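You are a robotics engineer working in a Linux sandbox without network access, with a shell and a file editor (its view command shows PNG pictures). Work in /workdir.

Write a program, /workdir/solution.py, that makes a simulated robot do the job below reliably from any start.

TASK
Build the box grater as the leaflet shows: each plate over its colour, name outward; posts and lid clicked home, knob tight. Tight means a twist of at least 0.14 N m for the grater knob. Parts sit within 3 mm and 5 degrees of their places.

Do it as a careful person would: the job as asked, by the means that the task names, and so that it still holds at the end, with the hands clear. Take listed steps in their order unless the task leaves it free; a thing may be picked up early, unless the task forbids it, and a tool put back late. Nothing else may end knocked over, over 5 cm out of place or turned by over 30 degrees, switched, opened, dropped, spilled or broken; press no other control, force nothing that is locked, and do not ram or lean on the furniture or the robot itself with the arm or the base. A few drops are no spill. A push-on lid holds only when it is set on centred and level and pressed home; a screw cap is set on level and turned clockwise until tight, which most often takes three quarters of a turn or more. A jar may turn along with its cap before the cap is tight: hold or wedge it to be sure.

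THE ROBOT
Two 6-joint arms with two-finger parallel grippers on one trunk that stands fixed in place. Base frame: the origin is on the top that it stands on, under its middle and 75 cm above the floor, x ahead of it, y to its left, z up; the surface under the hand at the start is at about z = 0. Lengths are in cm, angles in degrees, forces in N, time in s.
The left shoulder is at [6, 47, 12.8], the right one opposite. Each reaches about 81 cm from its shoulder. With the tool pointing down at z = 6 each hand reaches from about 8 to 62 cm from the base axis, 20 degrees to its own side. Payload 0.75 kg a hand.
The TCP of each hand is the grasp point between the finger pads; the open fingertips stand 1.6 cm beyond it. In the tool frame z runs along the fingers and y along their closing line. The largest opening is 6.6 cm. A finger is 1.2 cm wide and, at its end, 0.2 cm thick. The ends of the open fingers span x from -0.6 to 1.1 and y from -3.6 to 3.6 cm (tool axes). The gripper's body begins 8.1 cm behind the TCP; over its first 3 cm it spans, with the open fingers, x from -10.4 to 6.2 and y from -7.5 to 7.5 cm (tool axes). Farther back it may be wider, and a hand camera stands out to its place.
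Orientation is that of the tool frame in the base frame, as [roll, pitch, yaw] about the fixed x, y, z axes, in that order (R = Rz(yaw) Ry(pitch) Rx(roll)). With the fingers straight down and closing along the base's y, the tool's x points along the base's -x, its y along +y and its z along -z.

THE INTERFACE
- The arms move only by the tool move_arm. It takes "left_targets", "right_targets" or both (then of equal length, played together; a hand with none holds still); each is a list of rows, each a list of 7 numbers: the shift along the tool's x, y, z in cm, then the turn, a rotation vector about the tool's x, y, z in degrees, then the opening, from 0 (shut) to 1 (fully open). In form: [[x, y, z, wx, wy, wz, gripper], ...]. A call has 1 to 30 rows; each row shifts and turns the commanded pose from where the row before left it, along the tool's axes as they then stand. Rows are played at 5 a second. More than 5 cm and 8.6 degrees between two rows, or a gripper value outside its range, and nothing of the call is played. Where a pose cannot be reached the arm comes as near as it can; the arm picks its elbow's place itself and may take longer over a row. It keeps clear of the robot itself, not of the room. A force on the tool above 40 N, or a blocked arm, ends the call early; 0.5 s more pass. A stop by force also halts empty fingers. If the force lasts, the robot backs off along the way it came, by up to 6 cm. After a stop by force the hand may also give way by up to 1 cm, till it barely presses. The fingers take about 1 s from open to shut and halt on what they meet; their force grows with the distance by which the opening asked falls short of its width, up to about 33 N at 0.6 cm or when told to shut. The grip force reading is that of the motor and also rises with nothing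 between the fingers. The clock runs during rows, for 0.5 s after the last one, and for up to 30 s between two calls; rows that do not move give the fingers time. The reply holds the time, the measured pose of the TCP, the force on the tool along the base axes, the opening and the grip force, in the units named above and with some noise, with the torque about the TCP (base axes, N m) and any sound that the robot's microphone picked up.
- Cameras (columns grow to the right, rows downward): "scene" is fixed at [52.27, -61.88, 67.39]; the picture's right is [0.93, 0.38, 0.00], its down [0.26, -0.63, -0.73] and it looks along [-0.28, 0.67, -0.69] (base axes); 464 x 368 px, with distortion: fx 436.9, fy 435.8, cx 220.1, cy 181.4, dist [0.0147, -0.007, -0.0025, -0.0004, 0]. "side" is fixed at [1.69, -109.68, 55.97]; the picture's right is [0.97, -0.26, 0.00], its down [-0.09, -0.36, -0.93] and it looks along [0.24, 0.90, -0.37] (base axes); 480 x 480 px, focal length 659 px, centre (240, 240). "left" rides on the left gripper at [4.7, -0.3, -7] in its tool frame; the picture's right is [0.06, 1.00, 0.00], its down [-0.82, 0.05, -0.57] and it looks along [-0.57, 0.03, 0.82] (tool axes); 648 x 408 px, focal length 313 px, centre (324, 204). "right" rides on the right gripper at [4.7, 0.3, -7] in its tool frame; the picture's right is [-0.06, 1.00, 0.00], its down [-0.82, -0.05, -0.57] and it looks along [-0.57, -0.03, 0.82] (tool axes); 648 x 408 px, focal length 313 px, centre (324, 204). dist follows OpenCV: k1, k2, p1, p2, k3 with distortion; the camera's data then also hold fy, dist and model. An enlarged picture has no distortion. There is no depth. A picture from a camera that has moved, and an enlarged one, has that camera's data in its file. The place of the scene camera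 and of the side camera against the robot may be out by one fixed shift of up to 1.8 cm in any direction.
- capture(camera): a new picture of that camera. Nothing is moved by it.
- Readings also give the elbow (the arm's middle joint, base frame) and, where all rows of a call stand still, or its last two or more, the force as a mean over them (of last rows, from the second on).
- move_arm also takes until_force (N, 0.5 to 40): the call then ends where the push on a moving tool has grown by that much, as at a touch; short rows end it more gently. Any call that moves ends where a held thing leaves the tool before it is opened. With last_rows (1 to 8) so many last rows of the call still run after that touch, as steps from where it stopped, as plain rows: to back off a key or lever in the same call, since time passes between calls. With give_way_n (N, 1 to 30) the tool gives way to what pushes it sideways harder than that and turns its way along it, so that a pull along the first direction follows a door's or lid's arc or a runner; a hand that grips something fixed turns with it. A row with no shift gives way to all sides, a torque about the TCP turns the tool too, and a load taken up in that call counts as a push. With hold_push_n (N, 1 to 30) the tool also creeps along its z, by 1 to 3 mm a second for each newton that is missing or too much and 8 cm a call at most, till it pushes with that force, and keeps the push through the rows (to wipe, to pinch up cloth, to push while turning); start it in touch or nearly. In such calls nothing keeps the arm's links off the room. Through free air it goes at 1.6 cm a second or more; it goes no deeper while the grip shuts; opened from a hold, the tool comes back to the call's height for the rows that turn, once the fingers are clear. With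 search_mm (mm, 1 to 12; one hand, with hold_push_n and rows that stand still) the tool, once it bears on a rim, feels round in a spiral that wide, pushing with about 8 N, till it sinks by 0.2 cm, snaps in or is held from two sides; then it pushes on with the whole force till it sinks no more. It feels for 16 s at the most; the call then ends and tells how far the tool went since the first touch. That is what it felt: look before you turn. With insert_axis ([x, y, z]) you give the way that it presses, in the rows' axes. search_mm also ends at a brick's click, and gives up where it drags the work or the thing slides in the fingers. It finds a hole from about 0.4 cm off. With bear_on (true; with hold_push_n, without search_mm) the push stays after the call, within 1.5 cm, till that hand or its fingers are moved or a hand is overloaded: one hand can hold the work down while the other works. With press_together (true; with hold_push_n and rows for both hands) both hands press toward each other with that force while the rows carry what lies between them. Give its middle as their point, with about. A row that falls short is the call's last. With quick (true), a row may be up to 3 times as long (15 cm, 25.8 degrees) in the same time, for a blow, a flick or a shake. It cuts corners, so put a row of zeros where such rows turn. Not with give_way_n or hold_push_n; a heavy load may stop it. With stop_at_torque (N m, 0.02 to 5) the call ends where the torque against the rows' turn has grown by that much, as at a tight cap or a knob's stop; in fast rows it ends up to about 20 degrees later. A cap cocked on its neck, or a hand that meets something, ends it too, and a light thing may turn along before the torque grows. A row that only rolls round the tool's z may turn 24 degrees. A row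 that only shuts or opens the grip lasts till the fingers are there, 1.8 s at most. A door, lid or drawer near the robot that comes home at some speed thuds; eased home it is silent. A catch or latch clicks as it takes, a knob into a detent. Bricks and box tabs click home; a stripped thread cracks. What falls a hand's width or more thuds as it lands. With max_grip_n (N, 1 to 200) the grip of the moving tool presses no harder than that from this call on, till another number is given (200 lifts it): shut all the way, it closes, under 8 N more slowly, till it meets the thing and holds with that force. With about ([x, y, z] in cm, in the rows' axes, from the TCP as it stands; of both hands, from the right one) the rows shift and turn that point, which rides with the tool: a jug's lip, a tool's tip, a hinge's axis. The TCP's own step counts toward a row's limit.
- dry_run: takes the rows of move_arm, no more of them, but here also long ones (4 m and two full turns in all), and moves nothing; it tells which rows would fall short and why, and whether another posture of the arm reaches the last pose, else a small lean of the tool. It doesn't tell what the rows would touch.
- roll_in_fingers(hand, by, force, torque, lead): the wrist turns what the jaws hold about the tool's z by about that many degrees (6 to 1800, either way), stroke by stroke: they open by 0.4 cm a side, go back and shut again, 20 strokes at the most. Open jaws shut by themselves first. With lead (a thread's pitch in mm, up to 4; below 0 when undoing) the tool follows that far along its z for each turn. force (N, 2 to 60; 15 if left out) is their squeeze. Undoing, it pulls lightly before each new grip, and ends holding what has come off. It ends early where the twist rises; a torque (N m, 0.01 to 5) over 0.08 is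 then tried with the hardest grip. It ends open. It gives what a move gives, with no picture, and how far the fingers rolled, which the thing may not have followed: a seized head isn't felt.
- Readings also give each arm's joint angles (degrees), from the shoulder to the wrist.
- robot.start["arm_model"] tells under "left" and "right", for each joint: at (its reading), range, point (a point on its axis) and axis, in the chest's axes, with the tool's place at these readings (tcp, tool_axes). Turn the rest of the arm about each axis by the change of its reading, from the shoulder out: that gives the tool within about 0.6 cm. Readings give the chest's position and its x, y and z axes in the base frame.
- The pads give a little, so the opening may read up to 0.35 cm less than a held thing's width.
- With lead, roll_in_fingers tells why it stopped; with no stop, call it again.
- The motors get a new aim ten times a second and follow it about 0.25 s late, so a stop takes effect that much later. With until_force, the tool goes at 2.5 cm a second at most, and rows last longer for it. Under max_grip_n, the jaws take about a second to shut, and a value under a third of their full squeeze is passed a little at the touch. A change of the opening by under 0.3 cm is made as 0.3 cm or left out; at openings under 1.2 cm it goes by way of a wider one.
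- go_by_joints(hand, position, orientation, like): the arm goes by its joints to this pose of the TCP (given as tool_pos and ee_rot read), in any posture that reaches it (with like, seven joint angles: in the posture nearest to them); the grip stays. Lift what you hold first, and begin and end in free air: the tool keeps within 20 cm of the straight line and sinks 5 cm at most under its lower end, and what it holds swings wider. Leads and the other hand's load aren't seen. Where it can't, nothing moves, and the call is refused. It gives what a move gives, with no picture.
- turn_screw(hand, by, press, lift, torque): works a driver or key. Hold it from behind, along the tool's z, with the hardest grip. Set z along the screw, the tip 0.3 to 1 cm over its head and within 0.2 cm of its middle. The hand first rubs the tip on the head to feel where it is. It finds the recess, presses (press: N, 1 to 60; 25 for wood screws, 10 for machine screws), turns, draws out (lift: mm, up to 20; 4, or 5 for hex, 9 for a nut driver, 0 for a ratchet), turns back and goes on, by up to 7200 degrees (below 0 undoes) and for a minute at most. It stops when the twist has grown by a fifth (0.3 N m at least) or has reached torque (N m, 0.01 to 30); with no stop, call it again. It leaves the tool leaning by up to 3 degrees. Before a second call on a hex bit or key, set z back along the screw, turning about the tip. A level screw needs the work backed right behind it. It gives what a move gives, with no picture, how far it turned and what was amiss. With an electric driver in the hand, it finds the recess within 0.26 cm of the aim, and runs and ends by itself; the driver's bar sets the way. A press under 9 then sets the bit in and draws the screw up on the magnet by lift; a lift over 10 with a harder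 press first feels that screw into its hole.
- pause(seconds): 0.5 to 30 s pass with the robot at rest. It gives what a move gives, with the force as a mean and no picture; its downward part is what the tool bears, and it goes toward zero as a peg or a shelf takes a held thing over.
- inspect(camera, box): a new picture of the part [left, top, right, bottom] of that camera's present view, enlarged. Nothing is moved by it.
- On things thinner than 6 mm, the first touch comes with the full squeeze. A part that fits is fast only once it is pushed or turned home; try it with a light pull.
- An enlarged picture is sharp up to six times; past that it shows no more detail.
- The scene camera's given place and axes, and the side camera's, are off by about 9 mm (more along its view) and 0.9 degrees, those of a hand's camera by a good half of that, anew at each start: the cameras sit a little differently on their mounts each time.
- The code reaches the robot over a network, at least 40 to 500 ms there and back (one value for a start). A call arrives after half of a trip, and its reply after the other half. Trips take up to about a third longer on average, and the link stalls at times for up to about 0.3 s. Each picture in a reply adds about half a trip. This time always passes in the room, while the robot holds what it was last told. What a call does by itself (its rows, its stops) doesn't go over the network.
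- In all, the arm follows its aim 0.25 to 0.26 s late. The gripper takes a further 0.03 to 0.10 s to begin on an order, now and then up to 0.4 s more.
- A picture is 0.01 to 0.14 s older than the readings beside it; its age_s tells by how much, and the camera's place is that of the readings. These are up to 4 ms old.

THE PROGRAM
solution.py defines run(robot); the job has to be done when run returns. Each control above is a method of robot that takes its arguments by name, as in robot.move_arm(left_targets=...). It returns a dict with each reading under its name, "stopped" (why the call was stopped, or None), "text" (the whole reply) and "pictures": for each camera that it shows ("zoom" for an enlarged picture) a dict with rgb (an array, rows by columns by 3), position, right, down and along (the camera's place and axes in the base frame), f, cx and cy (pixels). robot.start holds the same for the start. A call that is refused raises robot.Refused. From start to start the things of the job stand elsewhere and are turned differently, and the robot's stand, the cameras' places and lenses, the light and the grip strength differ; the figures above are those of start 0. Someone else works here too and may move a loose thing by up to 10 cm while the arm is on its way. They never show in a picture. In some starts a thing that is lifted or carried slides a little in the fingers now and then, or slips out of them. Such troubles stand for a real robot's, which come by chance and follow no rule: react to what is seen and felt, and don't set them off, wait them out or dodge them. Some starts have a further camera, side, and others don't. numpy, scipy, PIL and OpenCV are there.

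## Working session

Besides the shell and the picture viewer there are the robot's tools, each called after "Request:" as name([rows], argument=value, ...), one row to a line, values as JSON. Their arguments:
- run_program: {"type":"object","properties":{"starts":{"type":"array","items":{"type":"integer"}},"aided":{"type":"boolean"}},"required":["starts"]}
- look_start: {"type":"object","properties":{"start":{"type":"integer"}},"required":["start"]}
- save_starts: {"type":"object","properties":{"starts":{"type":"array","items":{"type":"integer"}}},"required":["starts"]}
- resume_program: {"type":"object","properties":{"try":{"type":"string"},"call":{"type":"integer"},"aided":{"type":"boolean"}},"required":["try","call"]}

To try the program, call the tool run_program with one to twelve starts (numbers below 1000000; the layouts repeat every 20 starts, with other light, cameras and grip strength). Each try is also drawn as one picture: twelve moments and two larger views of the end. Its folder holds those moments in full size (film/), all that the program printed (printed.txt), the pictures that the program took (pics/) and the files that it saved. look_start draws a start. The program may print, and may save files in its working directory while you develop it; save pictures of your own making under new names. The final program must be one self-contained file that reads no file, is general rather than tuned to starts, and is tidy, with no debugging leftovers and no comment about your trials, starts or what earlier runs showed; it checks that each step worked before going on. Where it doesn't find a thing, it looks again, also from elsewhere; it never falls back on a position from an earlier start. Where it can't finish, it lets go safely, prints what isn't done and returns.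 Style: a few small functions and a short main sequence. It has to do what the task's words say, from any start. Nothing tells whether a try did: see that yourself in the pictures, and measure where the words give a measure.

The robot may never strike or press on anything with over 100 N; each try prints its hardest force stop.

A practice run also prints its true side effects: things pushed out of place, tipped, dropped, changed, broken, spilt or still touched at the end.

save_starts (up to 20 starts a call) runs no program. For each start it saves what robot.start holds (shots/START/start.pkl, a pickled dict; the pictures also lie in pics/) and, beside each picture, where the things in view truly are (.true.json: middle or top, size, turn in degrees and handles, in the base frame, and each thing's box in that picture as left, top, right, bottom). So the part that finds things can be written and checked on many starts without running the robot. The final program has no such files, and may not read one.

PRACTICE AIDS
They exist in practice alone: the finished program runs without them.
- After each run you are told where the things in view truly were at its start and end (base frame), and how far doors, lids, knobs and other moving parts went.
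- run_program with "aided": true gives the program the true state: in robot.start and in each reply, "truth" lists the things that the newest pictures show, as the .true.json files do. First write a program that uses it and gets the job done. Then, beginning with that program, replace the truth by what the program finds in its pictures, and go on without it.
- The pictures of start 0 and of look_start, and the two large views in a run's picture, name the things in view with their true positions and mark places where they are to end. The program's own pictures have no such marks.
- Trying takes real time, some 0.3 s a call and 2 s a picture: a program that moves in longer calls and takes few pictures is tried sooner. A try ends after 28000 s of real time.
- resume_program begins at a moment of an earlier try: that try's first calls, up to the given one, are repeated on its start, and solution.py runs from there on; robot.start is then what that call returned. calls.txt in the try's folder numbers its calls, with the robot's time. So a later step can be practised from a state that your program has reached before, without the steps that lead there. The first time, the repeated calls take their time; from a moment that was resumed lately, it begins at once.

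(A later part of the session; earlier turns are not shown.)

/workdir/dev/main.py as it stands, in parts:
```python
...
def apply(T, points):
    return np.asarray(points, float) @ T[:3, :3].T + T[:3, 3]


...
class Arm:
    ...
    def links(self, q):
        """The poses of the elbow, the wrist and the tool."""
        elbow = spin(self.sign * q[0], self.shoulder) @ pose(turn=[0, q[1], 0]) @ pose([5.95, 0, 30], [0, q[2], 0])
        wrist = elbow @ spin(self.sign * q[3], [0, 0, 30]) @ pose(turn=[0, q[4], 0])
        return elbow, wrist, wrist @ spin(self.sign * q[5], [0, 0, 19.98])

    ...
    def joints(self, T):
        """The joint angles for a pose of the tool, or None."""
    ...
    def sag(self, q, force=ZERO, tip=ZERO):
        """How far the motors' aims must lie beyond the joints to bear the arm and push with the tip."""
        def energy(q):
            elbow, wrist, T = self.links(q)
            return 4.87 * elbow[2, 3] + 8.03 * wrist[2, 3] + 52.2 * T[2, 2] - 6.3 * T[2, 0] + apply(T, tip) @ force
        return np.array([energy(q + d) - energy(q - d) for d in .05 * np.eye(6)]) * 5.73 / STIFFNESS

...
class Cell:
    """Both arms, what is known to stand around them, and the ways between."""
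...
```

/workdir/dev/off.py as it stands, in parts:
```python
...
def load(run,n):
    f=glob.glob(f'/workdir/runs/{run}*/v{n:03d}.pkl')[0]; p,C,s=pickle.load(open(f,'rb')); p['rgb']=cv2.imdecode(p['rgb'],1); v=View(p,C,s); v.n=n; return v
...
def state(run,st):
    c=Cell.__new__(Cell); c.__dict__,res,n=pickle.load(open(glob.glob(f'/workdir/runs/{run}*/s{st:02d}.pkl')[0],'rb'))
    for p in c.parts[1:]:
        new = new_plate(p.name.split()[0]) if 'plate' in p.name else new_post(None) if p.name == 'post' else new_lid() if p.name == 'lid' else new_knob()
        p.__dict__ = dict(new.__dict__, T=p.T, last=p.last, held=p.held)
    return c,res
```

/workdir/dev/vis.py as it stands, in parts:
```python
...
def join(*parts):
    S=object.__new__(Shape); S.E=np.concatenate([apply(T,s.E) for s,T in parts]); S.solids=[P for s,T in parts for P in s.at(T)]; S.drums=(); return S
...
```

```bash
cd /workdir; cat dev/off.py dev/hooks.py; cat dev/lg; ls runs | tail -30; dev/lg 050_start34 30 44 260
```

```text
import sys; sys.path.insert(0,'/workdir/dev')
from main import *
import pickle,glob
np.set_printoptions(precision=2, suppress=True, linewidth=200)
def load(run,n):
    f=glob.glob(f'/workdir/runs/{run}*/v{n:03d}.pkl')[0]; p,C,s=pickle.load(open(f,'rb')); p['rgb']=cv2.imdecode(p['rgb'],1); v=View(p,C,s); v.n=n; return v
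def overlay(v, shape, T, others=(), im=None, col=(255,0,255)):
    im = np.ascontiguousarray(v.rgb[..., ::-1]) if im is None else im; E = visible(shape, v, T, others)
    for a, b in (v.pixel(apply(T, E)) * 16 if len(E) else []):
        cv2.line(im, tuple(a.astype(int)), tuple(b.astype(int)), col, 1, cv2.LINE_AA, 4)
    return im
def sheet(ims,cols=2,out='/workdir/dev/m1.png',scale=1):
    ims=[cv2.resize(i,(int(648*scale),int(408*scale)),interpolation=cv2.INTER_AREA) for i in ims]; ims+=[0*ims[0]]*(-len(ims)%cols)
    cv2.imwrite(out,np.vstack([np.hstack(ims[k:k+cols]) for k in range(0,len(ims),cols)]))
if __name__=='__main__':
    ims=[]
    for a in sys.argv[2:]:
        if ':' in a: run,a=a.split(':')
        o=sorted(glob.glob(f'/workdir/runs/{run}*/o{int(a.rstrip("r")):03d}*.jpg')) if not a.endswith('r') else []
        ims+=[cv2.imread(f) for f in o] or [np.ascontiguousarray(load(run,int(a.rstrip('r'))).rgb[...,::-1])]
    c=int(sys.argv[1]); sheet(ims,c,scale=min(1,2.4/c))
import types,time
_m=sys.modules['sol']=types.ModuleType('sol')
for _c in (Arm, Cell, Part, Shape, Grasp, Fit): setattr(_m,_c.__name__,_c)
def state(run,st):
    c=Cell.__new__(Cell); c.__dict__,res,n=pickle.load(open(glob.glob(f'/workdir/runs/{run}*/s{st:02d}.pkl')[0],'rb'))
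    for p in c.parts[1:]:
        new = new_plate(p.name.split()[0]) if 'plate' in p.name else new_post(None) if p.name == 'post' else new_lid() if p.name == 'lid' else new_knob()
        p.__dict__ = dict(new.__dict__, T=p.T, last=p.last, held=p.held)
    return c,res


# ================================================================ development hooks
import pickle as _pk, time as _tm, sys as _sys
np.set_printoptions(precision=2, suppress=True, linewidth=200)
_log = open('log.txt', 'w'); _N = {'pic': 0, 'call': 0, 'step': 0, 't': 0}
def say(*a, loud=False):
    print(f"[{_N['call']} {_N['t']:.0f}s]", *a, file=_log, flush=True)
    if loud: print(f"[{_N['call']} {_N['t']:.0f}s]", *a, flush=True)
class _Robot:
    def __init__(s, r): s.r = r; s.start = r.start; s.Refused = r.Refused
    def __getattr__(s, name):
        if name.startswith('__'): raise AttributeError(name)
        def call(**k):
            out = getattr(s.r, name)(**k); _N['call'] += 1; _N['t'] = out.get('time', _N['t'])
            for a in ('left', 'right'): _N[a] = out.get(a + '_gripper_force', _N.get(a))
            x = [l[:260] for l in out['text'].split('\n') if not l.startswith(('left_', 'right_', 'chest', 'time', 'stops so', 'hardest press', 'left joints', 'right joints'))]
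            if name in ('move_arm', 'go_by_joints') and (x or out['stopped']): say('   !', x)
            return out
        return call
_NAMES = {id(BASE): 'base', id(POST): 'post', id(PLATE): 'plate', id(LID): 'lid', id(KNOB): 'knob', id(POST_RACK): 'rack'}
def overlay(v, shape, T, others=()):
    im = np.ascontiguousarray(v.rgb[..., ::-1]); E = visible(shape, v, T, others)
    for a, b in (v.pixel(apply(T, E)) * 16 if len(E) else []):
        cv2.line(im, tuple(a.astype(int)), tuple(b.astype(int)), (255, 0, 255), 1, cv2.LINE_AA, 4)
    return im
_fit, _snap, _find, _attempt, _run, _tap, _push, _take, _rec, _ls = fit, Arm.snap, find, attempt, run, tap, push, take, recover, least_squares
def snap(self, *a, **k):
    v = _snap(self, *a, **k); _N['pic'] += 1; v.n = _N['pic']
    _pk.dump(({'rgb': cv2.imencode('.png', v.rgb)[1], 'f': v.f, 'cx': v.centre[0] + .5, 'cy': v.centre[1] + .5}, v.C, v.screens), open(f'v{v.n:03d}.pkl', 'wb')); return v
Arm.snap = snap
def fit(shape, views, T, cov, others=(), **k):
    F = _fit(shape, views, T, cov, others, **k); who = _sys._getframe(1).f_code.co_name
    f = _sys._getframe(1)
    while f.f_code.co_name in ('match', 'held_fit', 'trial', '<listcomp>'): f = f.f_back
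    who = f.f_code.co_name
    if who != 'find':
        name = _NAMES.get(id(shape), 'grater'); say('  fit', who, name, [v.n for v in views], unpose(inv(T) @ F.T), round(F.share, 2), F.count, 'at', F.T[:3, 3])
        for v in views if who not in ('measure', 'align') else (): cv2.imwrite(f'o{v.n:03d}_{who}_{name}.jpg', overlay(v, shape, F.T, others), [1, 88])
    return F
def find(cell, part, view, spot, *a):
    t = _tm.process_time(); T = _find(cell, part, view, spot, *a)
    say('  find', part.name, view.n, spot, None if T is None else (unpose(T), round(tint(part, view, T), 2)), round(_tm.process_time() - t, 1)); return T
def least_squares(*a, **k):
    r = _ls(*a, **k); say('cal', r.x, abs(r.fun[24:]).reshape(-1, 6).max(1)); return r
def push(arm, steps):
    _push(arm, steps); say('  push', unpose(inv(steps[-1][0]) @ arm.T @ arm.part.held), steps[-1][1][2], 'z', round((arm.T @ arm.part.held)[2, 3], 2))
def take(cell, arm, part, grasp):
    T = part.T @ grasp.T; say(' take', part.name, arm.side, 'z', T[:3, 2], 'x', T[:3, 0]); _take(cell, arm, part, grasp); say('  gap', arm.gap, 'grip', _N.get(arm.side))
_roll = Arm.roll
def roll(self, angle, pace, **how):
    try: _roll(self, angle, pace, **how)
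    finally: say('  roll', round(self.q[5]), self.twist, self.T[:3, 3])
Arm.roll = roll
def attempt(cell, step, *args):
    if step is press_again:
        if _RESUME and _N['step'] < _RESUME[1]: return
        return _attempt(cell, step)
    _N['step'] += 1; name = getattr(args[0], 'name', '') if args else ''
    if _RESUME and _N['step'] < _RESUME[1]: return _RESULTS.get(_N['step'])
    say('STEP', _N['step'], step.__name__, name); _save(cell)
    def wrapped(cell, *args):
        robots = [a.robot for a in cell.arms]
        try: return step(cell, *args)
        except Exception as e:
            say('TROUBLE', step.__name__, name, repr(e)[:160], loud=True); raise
    _RESULTS[_N['step']] = _attempt(cell, wrapped, *args); return _RESULTS[_N['step']]
_RESUME, _RESULTS = None, {}
_mod = _sys.modules['sol'] = type(_sys)('sol')
for _c in (Arm, Cell, Part, Shape, Grasp, Fit): _c.__module__ = 'sol'; setattr(_mod, _c.__name__, _c)
def _save(cell):
    r = cell.left.robot
    for a in cell.arms: a.robot = None
    _pk.dump((cell.__dict__, _RESULTS, dict(_N)), open(f"s{_N['step']:02d}.pkl", 'wb'))
    for a in cell.arms: a.robot = r
_init = Cell.__init__
def _cell(self, robot):
    if not _RESUME: return _init(self, robot)
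    self.__dict__, res, n = _pk.load(open(f'/workdir/runs/{_RESUME[0]}/s{_RESUME[1]:02d}.pkl', 'rb')); _RESULTS.update(res); _N.update(n, step=0)
    self.__dict__.setdefault('sounds', set()); self.__dict__.setdefault('tops', [])
    for a in self.arms: a.robot = robot; a.sounds = self.sounds
    for p in self.parts[1:]:
        new = new_plate(p.name.split()[0]) if 'plate' in p.name else new_post(None) if p.name == 'post' else new_lid() if p.name == 'lid' else new_knob()
        p.__dict__ = dict(new.__dict__, T=p.T, last=p.last, held=p.held)
Cell.__init__ = _cell
_name = name_forward
def name_forward(view, T):
    side = np.sign(apply(inv(T), view.C[:3, 3])[0])
    say('  name', side, [np.median(view.read(view.hsv[1], view.pixel(apply(T, lattice([.6 * side], ys, [11.5, 11.9, 12.3]))))).round(2) for ys in (np.arange(-1.5, 1.6, .2), [-2.9, -2.7, 2.7, 2.9])])
    return _name(view, T)
_poke = poke
def poke(*a):
    arm, T = _poke(*a); say('  poke', arm.side, T[:3, 3], 'z', T[:3, 2], 'x', T[:3, 0], arm.q); return arm, T
_guide = Arm.guide
def guide(self, steps, tip=ZERO):
    try: _guide(self, steps, tip)
    finally:
        if _sys._getframe(1).f_code.co_name in ('press', 'enter_post', 'tighten'): say('  guide', steps[-1][1][2], apply(self.T, tip) - apply(steps[-1][0], tip))
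Arm.guide = guide
_tint = tint
def tint(part, view, T):
    t = _tint(part, view, T)
    if _sys._getframe(1).f_code.co_name == 'confirm': say('    tint', round(float(t), 2))
    return t
def recover(cell):
    try: _rec(cell)
    except Exception as e:
        say('TROUBLE in recover', repr(e)[:160], loud=True); raise
_hf = held_fit
def held_fit(cell, arm, views, spread):
    before = arm.part.held
    try: _hf(cell, arm, views, spread)
    finally:
        say('  held', unpose(arm.part.held @ inv(before)))
        for v in views: cv2.imwrite(f'o{v.n:03d}_held.jpg', overlay(v, arm.part.shape, arm.T @ arm.part.held, cell.screens()), [1, 88])
def run(robot):
    t = _tm.time()
    try: _run(_Robot(robot))
    finally: say('END real', round(_tm.time() - t), 'cpu', round(_tm.process_time()), loud=True)
#!/bin/bash
# lg run from to
grep -v "hardest press of base, trunk or arm so far: [0-9]* N'\]$" /workdir/runs/$1*/log.txt | awk -v a=$2 -v b=$3 '{n=substr($1,2)+0; if(n>=a&&n<=b)print}' | sed 's/  */ /g' | cut -c1-${4:-190}
040_start0
040_start2
040_start3
040_start9
041_start0
041_start13
041_start17
041_start19
041_start2
041_start3
041_start4
041_start6
042_start2
043_start4
044_start1
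045_start1
046_start2
047_start2
048_start2
049_start2
050_start25
050_start27
050_start30
050_start31
050_start32
050_start33
050_start34
050_start35
050_start36
050_start37
[30 63s] find base 13 [ 27.73 -11.43 0. ] (array([ 26.31, -11.91, -0.61, 0.34, 0.5 , 2.47]), np.float32(0.71)) 0.7
[30 63s] fit calibrate base [13] [-0. -0. -0. -0.01 0. 0. ] 1.0 88 at [ 26.31 -11.91 -0.61]
[30 63s] cal [ 26.94 -11.34 3.56 0.11 -0.27 -0.1 -1.15 0.11 0.89 0.19 -0.29 -0.57 -0.42 -0.42 -0.32 -1.23 -0.21 -0.01 2.46 0.02 0.52 -0.03 0.1 -0.05 -0.14 0.31 0.23] [1.18 1.72 1.07 1.15 1.55 0.88 2.84 0.86 0.62 1. 1.12]
[30 63s] STEP 2 survey 
[32 68s] find post rack 14 [28.94 10.66 0. ] (array([39.5 , 10.06, 0.09, -0.45, -0.47, 2.67]), np.float32(0.98)) 2.1
[34 74s] find post rack 15 [39.43 10.13 9.09] (array([39.63, 10.18, 0.13, -0.21, -0.28, 2.57]), np.float32(0.86)) 1.0
[34 74s] fit confirm rack [15] [-0. 0. 0. 0. 0. 0.] 0.98 316 at [39.63 10.18 0.13]
[34 74s] find lid 14 [28.94 10.66 0. ] (array([21.53, 6.67, 0.9 , 0.51, -0.31, 9.89]), np.float32(0.93)) 0.9
[36 79s] find lid 16 [21.52 6.66 1.6 ] (array([21.59, 6.83, 0.81, 0.1 , -0.07, 9.78]), np.float32(0.96)) 0.4
[36 79s] fit confirm lid [16] [ 0. -0.01 -0.01 -0.03 0.01 -0.05] 0.94 94 at [21.59 6.83 0.81]
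[37 83s] ! ['the left upper arm leant on something, up to 30 N']
[38 83s] find knob 17 [28.94 22.66 0. ] (array([ 30.11, 29.72, 4.06, 179.09, -0.01, 2.15]), np.float32(0.9)) 0.7
[39 86s] ! ['the left upper arm leant on something, up to 35 N', 'stopped in row 8 (left hand): the arm was blocked; the commanded pose is now the measured one']
[43 92s] find blue plate 18 [ 28.94 -29.34 0. ] (array([ 39.55, -30.86, 0.76, -1.14, 1.14, 177.7 ]), np.float32(0.91)) 0.9
```

```bash
cd /workdir; cat > dev/t1.py <<'E'
from off import *
c,res=state('050_start34',3)
L=c.left
for n in (14,15,16,17):
    v=load('050_start34',n)
    T=v.C@inv(L.mount); q=L.joints(T); e,w,t=L.links(q); print(n,q,'elbow',e[:3,3],'wrist',w[:3,3],'tcp',t[:3,3], L.sag(q))
E
python3 dev/t1.py; sed -n 36,42p runs/050_start34/calls.txt | cut -c1-400; grep -h "leant" runs/0[45]*/log.txt | sort | uniq -c | sort -rn | head; grep -l "leant" runs/*/log.txt
```

```text
14 [ 70.69  -5.01  76.09  -0.09 108.68  40.56] elbow [ 7.09 43.88 43.2 ] wrist [16.48 17.09 52.93] tcp [16.54 17.03 32.95] [ 0.   -0.64 -0.57 -0.04 -0.03 -0.  ]
15 [49.62 -7.32 98.14 -1.79 69.03  5.07] elbow [ 7.35 45.41 43.31] wrist [26.78 22.56 42.88] tcp [31.69 17.7  24.13] [ 0.   -0.68 -0.65 -0.02 -0.15  0.  ]
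16 [72.4   5.36 86.58 -0.22 87.93 27.51] elbow [ 8.64 38.68 42.11] wrist [17.71 10.1  41.1 ] tcp [17.79 10.08 21.12] [ 0.   -0.84 -0.61 -0.03 -0.04  0.  ]
17 [ 64.52 -22.04  93.02   0.02 109.43  44.47] elbow [ 3.53 52.18 42.84] wrist [15.73 26.58 52.62] tcp [15.66 26.71 32.64] [ 0.   -0.37 -0.57 -0.04 -0.03  0.  ]
36 79.0 s inspect
37 82.7 s move_arm
38 82.8 s inspect
39 85.9 s move_arm
40 86.8 s go_by_joints
41 89.2 s move_arm
42 92.2 s move_arm
      1 [77 142s]    ! ['the left upper arm leant on something, up to 9 N', 'hardest press of base, trunk or arm so far: 39 N']
      1 [76 141s]    ! ['the left upper arm leant on something, up to 42 N', 'hardest press of base, trunk or arm so far: 39 N', 'stopped in row 7 (left hand): the arm was blocked (upper arm on something outside); the commanded po']
      1 [39 86s]    ! ['the left upper arm leant on something, up to 35 N', 'stopped in row 8 (left hand): the arm was blocked; the commanded pose is now the measured one']
      1 [37 83s]    ! ['the left upper arm leant on something, up to 30 N']
runs/041_start2/log.txt
runs/050_start34/log.txt
```

```bash
cd /workdir; ls runs/050_start34 | grep -v "^[ovs][0-9]"; ls runs/050_start34/film; python3 - <<'E'
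import pickle,glob
f=sorted(glob.glob('/workdir/shots/*/start.pkl'))[0]
s=pickle.load(open(f,'rb')); print(f); print(s['arm_model']['left']); print(s['text'][-1500:])
E
```

```text
calls.txt
film
film.png
log.txt
pics
printed.txt
solution.py
00_0s.png
01_27s.png
02_68s.png
03_92s.png
04_138s.png
05_183s.png
06_265s.png
07_336s.png
08_468s.png
09_583s.png
10_768s.png
11_838s.png
/workdir/shots/0/start.pkl
{'at': [55.89, 39.99, 0.0, 30.47, 0.08, 110.8, 55.39], 'range': [[-175.0, 175.0], [-104.0, 70.0], [0.0, 0.0], [2.0, 178.0], [-175.0, 175.0], [-105.0, 126.0], [-175.0, 175.0]], 'point': [[6.0, 47.0, -4.8], [6.0, 47.0, 0.0], [6.0, 47.0, 0.0], [19.37, 27.26, 19.16], [29.94, 11.65, 25.85], [35.23, 3.85, 29.19], [35.09, 4.03, 18.72]], 'axis': [[0.0, 0.0, -1.0], [0.828, 0.5608, 0.0], [0.0, 0.0, 0.0], [0.828, 0.5608, 0.0], [-0.5285, 0.7803, -0.3345], [0.8282, 0.5604, -0.0014], [0.0134, -0.0174, 0.9998]], 'slides': [False, False, False, False, False, False, False], 'tcp': [34.97, 4.2, 9.22], 'tool_axes': [[-0.9999, 0.0083, 0.0128], [0.0085, 0.9998, 0.0173], [-0.0126, 0.0174, -0.9998]]}
time: 0.0
left_tool_pos: [34.97, 4.21, 22.0]
left_ee_rot: [179.0, -0.7, 179.5]
left_force: [0.8, -1.8, 1.1]
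left_torque: [0.05, 0.01, 0.0]
left_opening: 6.6
left_gripper_force: 0.0
left_joint angles: [55.9, 40.0, 0.0, 30.5, 0.1, 110.8, 55.4]
left_elbow: [19.39, 27.31, 32.01]
right_tool_pos: [30.35, -18.16, 26.93]
right_ee_rot: [-179.1, -0.7, -179.6]
right_force: [0.1, 1.1, 0.0]
right_torque: [0.01, 0.05, 0.0]
right_opening: 6.6
right_gripper_force: 0.1
right_joint angles: [49.8, 4.9, 0.0, 76.1, 0.0, 100.2, 49.5]
right_elbow: [11.51, -40.49, 42.2]
chest position: [-0.0, -0.0, 12.77]
chest axes: [[1.0, 0.0004, 0.0], [-0.0004, 1.0, 0.0], [0.0, 0.0, 1.0]]
```

View /workdir/runs/050_start34/film/03_92s.png

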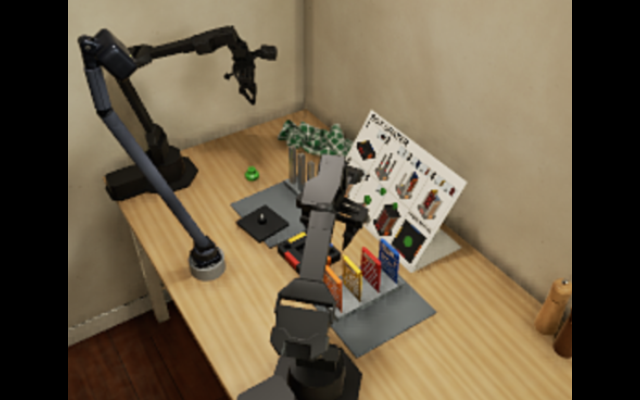

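```bash
cd /workdir; ls shots | head -30; ls shots/0 shots/0/pics; cat shots/0/pics/000_scene.true.json | head -c 2500
```

```text
0
1
10
11
12
13
14
15
16
17
18
19
2
3
4
5
6
7
8
9
shots/0:
pics
start.pkl

shots/0/pics:
000_left.json
000_left.png
000_left.true.json
000_right.json
000_right.png
000_right.true.json
000_scene.json
000_scene.png
000_scene.true.json
000_side.json
000_side.png
000_side.true.json
{"time_s": 0.0, "things": [{"name": "grater base", "centre": [31.0, -12.0, 1.5], "size": [13.2, 13.2, 3.0], "yaw": -90.0, "tilt": 0, "foot_top_z": [0.0, 3.0], "box": [175, 193, 264, 270]}, {"name": "coarse grating plate", "centre": [37.2, -29.6, 7.3], "size": [7.9, 1.2, 13.0], "yaw": -90.0, "tilt": 3, "foot_top_z": [0.8, 13.9], "box": [201, 253, 228, 337]}, {"name": "medium grating plate", "centre": [25.2, -29.6, 7.3], "size": [7.9, 1.2, 13.0], "yaw": -90.0, "tilt": 3, "foot_top_z": [0.8, 13.9], "box": [126, 230, 163, 312]}, {"name": "fine grating plate", "centre": [43.2, -29.6, 7.3], "size": [7.9, 1.2, 13.0], "yaw": -90.0, "tilt": 3, "foot_top_z": [0.8, 13.9], "box": [242, 265, 264, 350]}, {"name": "zest grating plate", "centre": [31.2, -29.6, 7.3], "size": [7.9, 1.2, 13.0], "yaw": -90.0, "tilt": 3, "foot_top_z": [0.8, 13.9], "box": [163, 241, 196, 324]}, {"name": "grooved post", "centre": [43.6, 16.3, 8.8], "size": [1.8, 1.8, 16.0], "yaw": -89.0, "tilt": 0, "foot_top_z": [0.8, 16.8], "box": [321, 97, 333, 155]}, {"name": "grooved post", "centre": [43.7, 11.3, 8.8], "size": [1.8, 1.8, 16.0], "yaw": -89.0, "tilt": 0, "foot_top_z": [0.8, 16.8], "box": [316, 109, 329, 169]}, {"name": "grooved post", "centre": [43.8, 6.3, 8.8], "size": [1.8, 1.8, 16.0], "yaw": -89.0, "tilt": 0, "foot_top_z": [0.8, 16.8], "box": [312, 124, 325, 185]}, {"name": "grooved post", "centre": [43.9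, 1.3, 8.8], "size": [1.8, 1.8, 16.0], "yaw": -89.0, "tilt": 0, "foot_top_z": [0.8, 16.8], "box": [299, 139, 319, 201]}, {"name": "grater lid", "centre": [31.6, 9.8, 3.0], "size": [11.6, 11.6, 4.3], "yaw": -3.0, "tilt": 0, "foot_top_z": [0.8, 5.1], "box": [225, 139, 291, 186]}, {"name": "grater knob", "centre": [35.6, 26.7, 1.9], "size": [4.8, 4.8, 3.8], "yaw": 64.0, "tilt": 0, "foot_top_z": [0.0, 3.9], "box": [286, 112, 306, 131]}, {"name": "grater frame board", "centre": [35.2, 8.6, 1.4], "size": [24.0, 26.0, 2.8], "yaw": -89.0, "tilt": 0, "foot_top_z": [0.0, 2.8], "box": [199, 130, 340, 225]}, {"name": "grater plate board", "centre": [34.5, -33.6, 1.4], "size": [24.0, 26.0, 2.8], "yaw": -90.0, "tilt": 0, "foot_top_z": [0.0, 2.8], "box": [80, 257, 290, 378]}, {"name": "grater leaflet", "centre": [61.0, -13.1, 13.3], "size": [42.0, 19.3, 26.5], "yaw": -91.0, "tilt": 0, "foot_top_z": [0.0, 26.5], "box": [292, 106, 465, 378]}]}
```

```bash
cd /workdir; grep -n "STEP\|TROUBLE" runs/050_start31/log.txt | cut -c1-150 | head -30; dev/lg 050_start31 76 112 170
```

```text
1:[0 0s] STEP 1 find_base 
28:[30 67s] STEP 2 survey 
54:[51 117s] STEP 3 place_base 
55:[51 117s] STEP 4 install post
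75:[76 177s] STEP 5 install post
93:[102 237s] TROUBLE install post Trouble('the post is not in its place')
105:[117 274s] TROUBLE install post Trouble('the base is not where it was')
116:[140 346s] TROUBLE in recover Trouble('the base is not to be found')
127:[161 413s] TROUBLE in recover Trouble('the base is not to be found')
138:[183 482s] TROUBLE in recover Trouble('the base is not to be found')
149:[204 550s] TROUBLE in recover Trouble('the base is not to be found')
[76 177s] fit confirm post [28] [-0.24 -0.13 -0.08 0.7 0.43 1.76] 1.0 54 at [ 27.61 -16.51 1.48]
[76 177s] STEP 5 install post
[76 177s] take post left z [ 0.03 -0.82 -0.57] x [-0.02 0.57 -0.82]
[78 183s] fit confirm post [29] [-0.15 -0.01 0.16 1.54 -0.02 -3.32] 1.0 54 at [45.21 11.89 0.96]
[81 189s] gap 1.72 grip 26.9
[84 198s] fit measure post [30] [ 0.03 0.01 -0.14 0.03 -0.2 0. ] 1.0 22 at [ 36.65 -16.22 5.76]
[84 198s] held [ 0.12 0.01 0.08 -0.12 0.03 0.16]
[87 205s] fit watch grater [31] [-0. 0. 0.03 0.21 -0.22 -0.46] 0.95 128 at [ 32.19 -11.73 0.03]
[89 210s] fit watch grater [32] [-0.04 -0.11 -0.06 0.03 -0.12 -0.43] 1.0 68 at [ 32.16 -11.83 -0.06]
[89 210s] fit align post [31, 32] [ 0.11 -0. 0.05 -2.01 -0.09 0.96] 0.98 164 at [ 37. -16.07 4.11]
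[89 210s] held [ 0.07 0.1 -0.19 -0.83 -2.01 -0.47]
[93 222s] guide -3.0 [-0.11 0.28 -0.14]
[94 224s] guide -10.0 [-0.08 0.08 0.29]
[95 225s] guide -16.0 [-0.07 -0.01 0.29]
[96 227s] guide -21.0 [-0.1 -0.12 0.25]
[97 229s] guide -25.0 [-0.07 -0.03 0.23]
[98 231s] ! ['heard: snap']
[98 231s] guide -29.0 [-0.21 0.35 -1.32]
[102 237s] fit confirm post [33] [ 0.01 -0.22 -0.33 0.02 -0.62 1.67] 0.96 55 at [ 36.55 -16.04 -0.35]
[102 237s] TROUBLE install post Trouble('the post is not in its place')
[105 248s] take post right z [-0.42 -0. -0.91] x [ 0.91 0.05 -0.42]
[108 257s] fit confirm post [34] [ 0.06 0.21 0.36 -0.71 -0.1 -0.63] 0.84 69 at [ 36.6 -15.84 0.01]
[112 264s] gap 1.76 grip 27.6
```

```bash
cd /workdir; cat > dev/t2.py <<'E'
from off import *
import json,os,re
for d in sorted(glob.glob('/workdir/runs/0[45]*')):
    run=os.path.basename(d); st=int(run.split('start')[1])
    if not os.path.exists(d+'/s03.pkl'): continue
    c=Cell.__new__(Cell); c.__dict__,res,n=pickle.load(open(d+'/s03.pkl','rb'))
    th={}
    for f in glob.glob(f'/workdir/shots/{st%20}/pics/*.true.json'):
        for t in json.load(open(f))['things']: th.setdefault(t['name'],[]).append(t['centre'])
    out=[]
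    for p in c.parts:
        nm={'base':'grater base','post':'grooved post','lid':'grater lid','knob':'grater knob','blue plate':'fine grating plate','red plate':'coarse grating plate','yellow plate':'zest grating plate','orange plate':'medium grating plate'}[p.name]
        if p.T is None or nm not in th: out.append('--'); continue
        out.append('%s %.1f'%(p.name[:4],min(norm(np.array(x[:2])-apply(p.T,p.middle)[:2]) for x in th[nm])))
    print(run,' '.join(out))
E
python3 dev/t2.py; grep -h "not where it was\|left the\|slipped\|thud" runs/0[3-5]*/log.txt | cut -c1-200 | head -20
```

```text
040_start0 base 0.4 post 0.7 post 0.6 post 0.5 post 0.5 lid 0.5 knob 0.9 blue 1.4 yell 0.9 red  1.0 oran 0.5
040_start3 base 0.1 post 0.0 post 0.0 post 0.0 post 0.0 lid 0.1 knob 0.4 blue 0.2 yell 0.6 red  0.9 oran 0.4
040_start9 base 0.8 post 1.0 post 0.9 post 0.9 post 0.8 lid 0.8 knob 1.2 blue 1.0 yell 0.7 red  1.0 oran 0.6
041_start0 base 0.6 post 0.7 post 0.7 post 0.6 post 0.6 lid 0.5 knob 1.0 blue 0.5 yell 0.5 red  0.9 oran 0.3
041_start13 base 0.3 post 0.5 post 0.5 post 0.5 post 0.5 lid 0.4 knob 0.4 blue 0.3 yell 0.7 red  1.0 oran 0.2
041_start19 base 0.5 post 0.8 post 0.8 post 0.8 post 0.8 lid 0.8 knob 0.8 blue 0.6 yell 0.9 red  1.0 oran 0.8
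041_start2 base 0.5 post 0.6 post 0.6 post 0.6 post 0.6 lid 0.6 knob 0.4 blue 0.6 yell 0.6 red  1.0 oran 0.7
041_start3 base 0.1 post 0.1 post 0.1 post 0.1 post 0.1 lid 0.2 knob 0.4 blue 0.0 yell 0.4 red  0.5 oran 0.1
041_start4 base 0.3 post 0.2 post 0.2 post 0.2 post 0.2 lid 0.2 knob 0.3 blue 0.4 yell 0.1 red  0.3 oran 0.4
041_start6 base 0.7 post 0.5 post 0.5 post 0.6 post 0.7 lid 0.5 knob 0.7 blue 1.1 yell 1.4 red  1.6 oran 0.9
050_start25 base 0.2 post 0.5 post 0.5 post 0.4 post 0.4 lid 0.3 knob 0.1 blue 0.3 yell 0.5 red  0.7 oran 0.2
050_start27 base 0.5 post 0.6 post 0.6 post 0.6 post 0.5 lid 0.6 knob 0.4 blue 0.5 yell 0.6 red  0.9 oran 0.4
050_start30 base 0.5 post 0.5 post 0.5 post 0.5 post 0.5 lid 0.3 knob 0.2 blue 0.5 yell 0.4 red  1.2 oran 0.4
050_start31 base 1.1 post 0.8 post 0.9 post 0.9 post 1.0 lid 0.8 knob 0.7 blue 1.4 yell 1.7 red  2.0 oran 1.3
050_start32 base 0.3 post 0.5 post 0.4 post 0.4 post 0.4 lid 0.4 knob 0.2 blue 0.3 yell 0.2 red  0.4 oran 0.3
050_start33 base 0.3 post 0.5 post 0.5 post 0.4 post 0.4 lid 0.6 knob 0.4 blue 0.4 yell 0.8 red  1.0 oran 0.3
050_start34 base 0.3 post 0.4 post 0.3 post 0.4 post 0.3 lid 0.2 knob 0.1 blue 0.3 yell 0.4 red  0.4 oran 0.3
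050_start35 base 0.3 post 0.5 post 0.5 post 0.5 post 0.4 lid 0.5 knob 0.3 blue 0.4 yell 0.2 red  0.5 oran 0.4
050_start36 base 0.3 post 0.2 post 0.3 post 0.3 post 0.2 lid 0.3 knob 0.2 blue 0.3 yell 0.1 red  0.3 oran 0.3
050_start37 base 0.7 post 0.9 post 0.8 post 0.8 post 0.8 lid 0.8 knob 0.8 blue 1.3 yell 1.5 red  1.8 oran 1.4
[54 151s] TROUBLE install post Trouble('the post is not where it was')
[115 281s] TROUBLE install post Trouble('the base is not where it was')
[274 604s]    ! ['stopped in row 6 (left hand): the held thing left the tool; the commanded pose is now the measured o']
[274 604s] TROUBLE install lid Trouble('stopped in row 6 (left hand): the held thing left the tool; the commanded pose is now the measured one')
[242 511s] TROUBLE install red plate Trouble('the red plate is not where it was')
[197 452s] TROUBLE install blue plate Trouble('the blue plate is not where it was')
[242 511s] TROUBLE install red plate Trouble('the red plate is not where it was')
[117 274s] TROUBLE install post Trouble('the base is not where it was')
```

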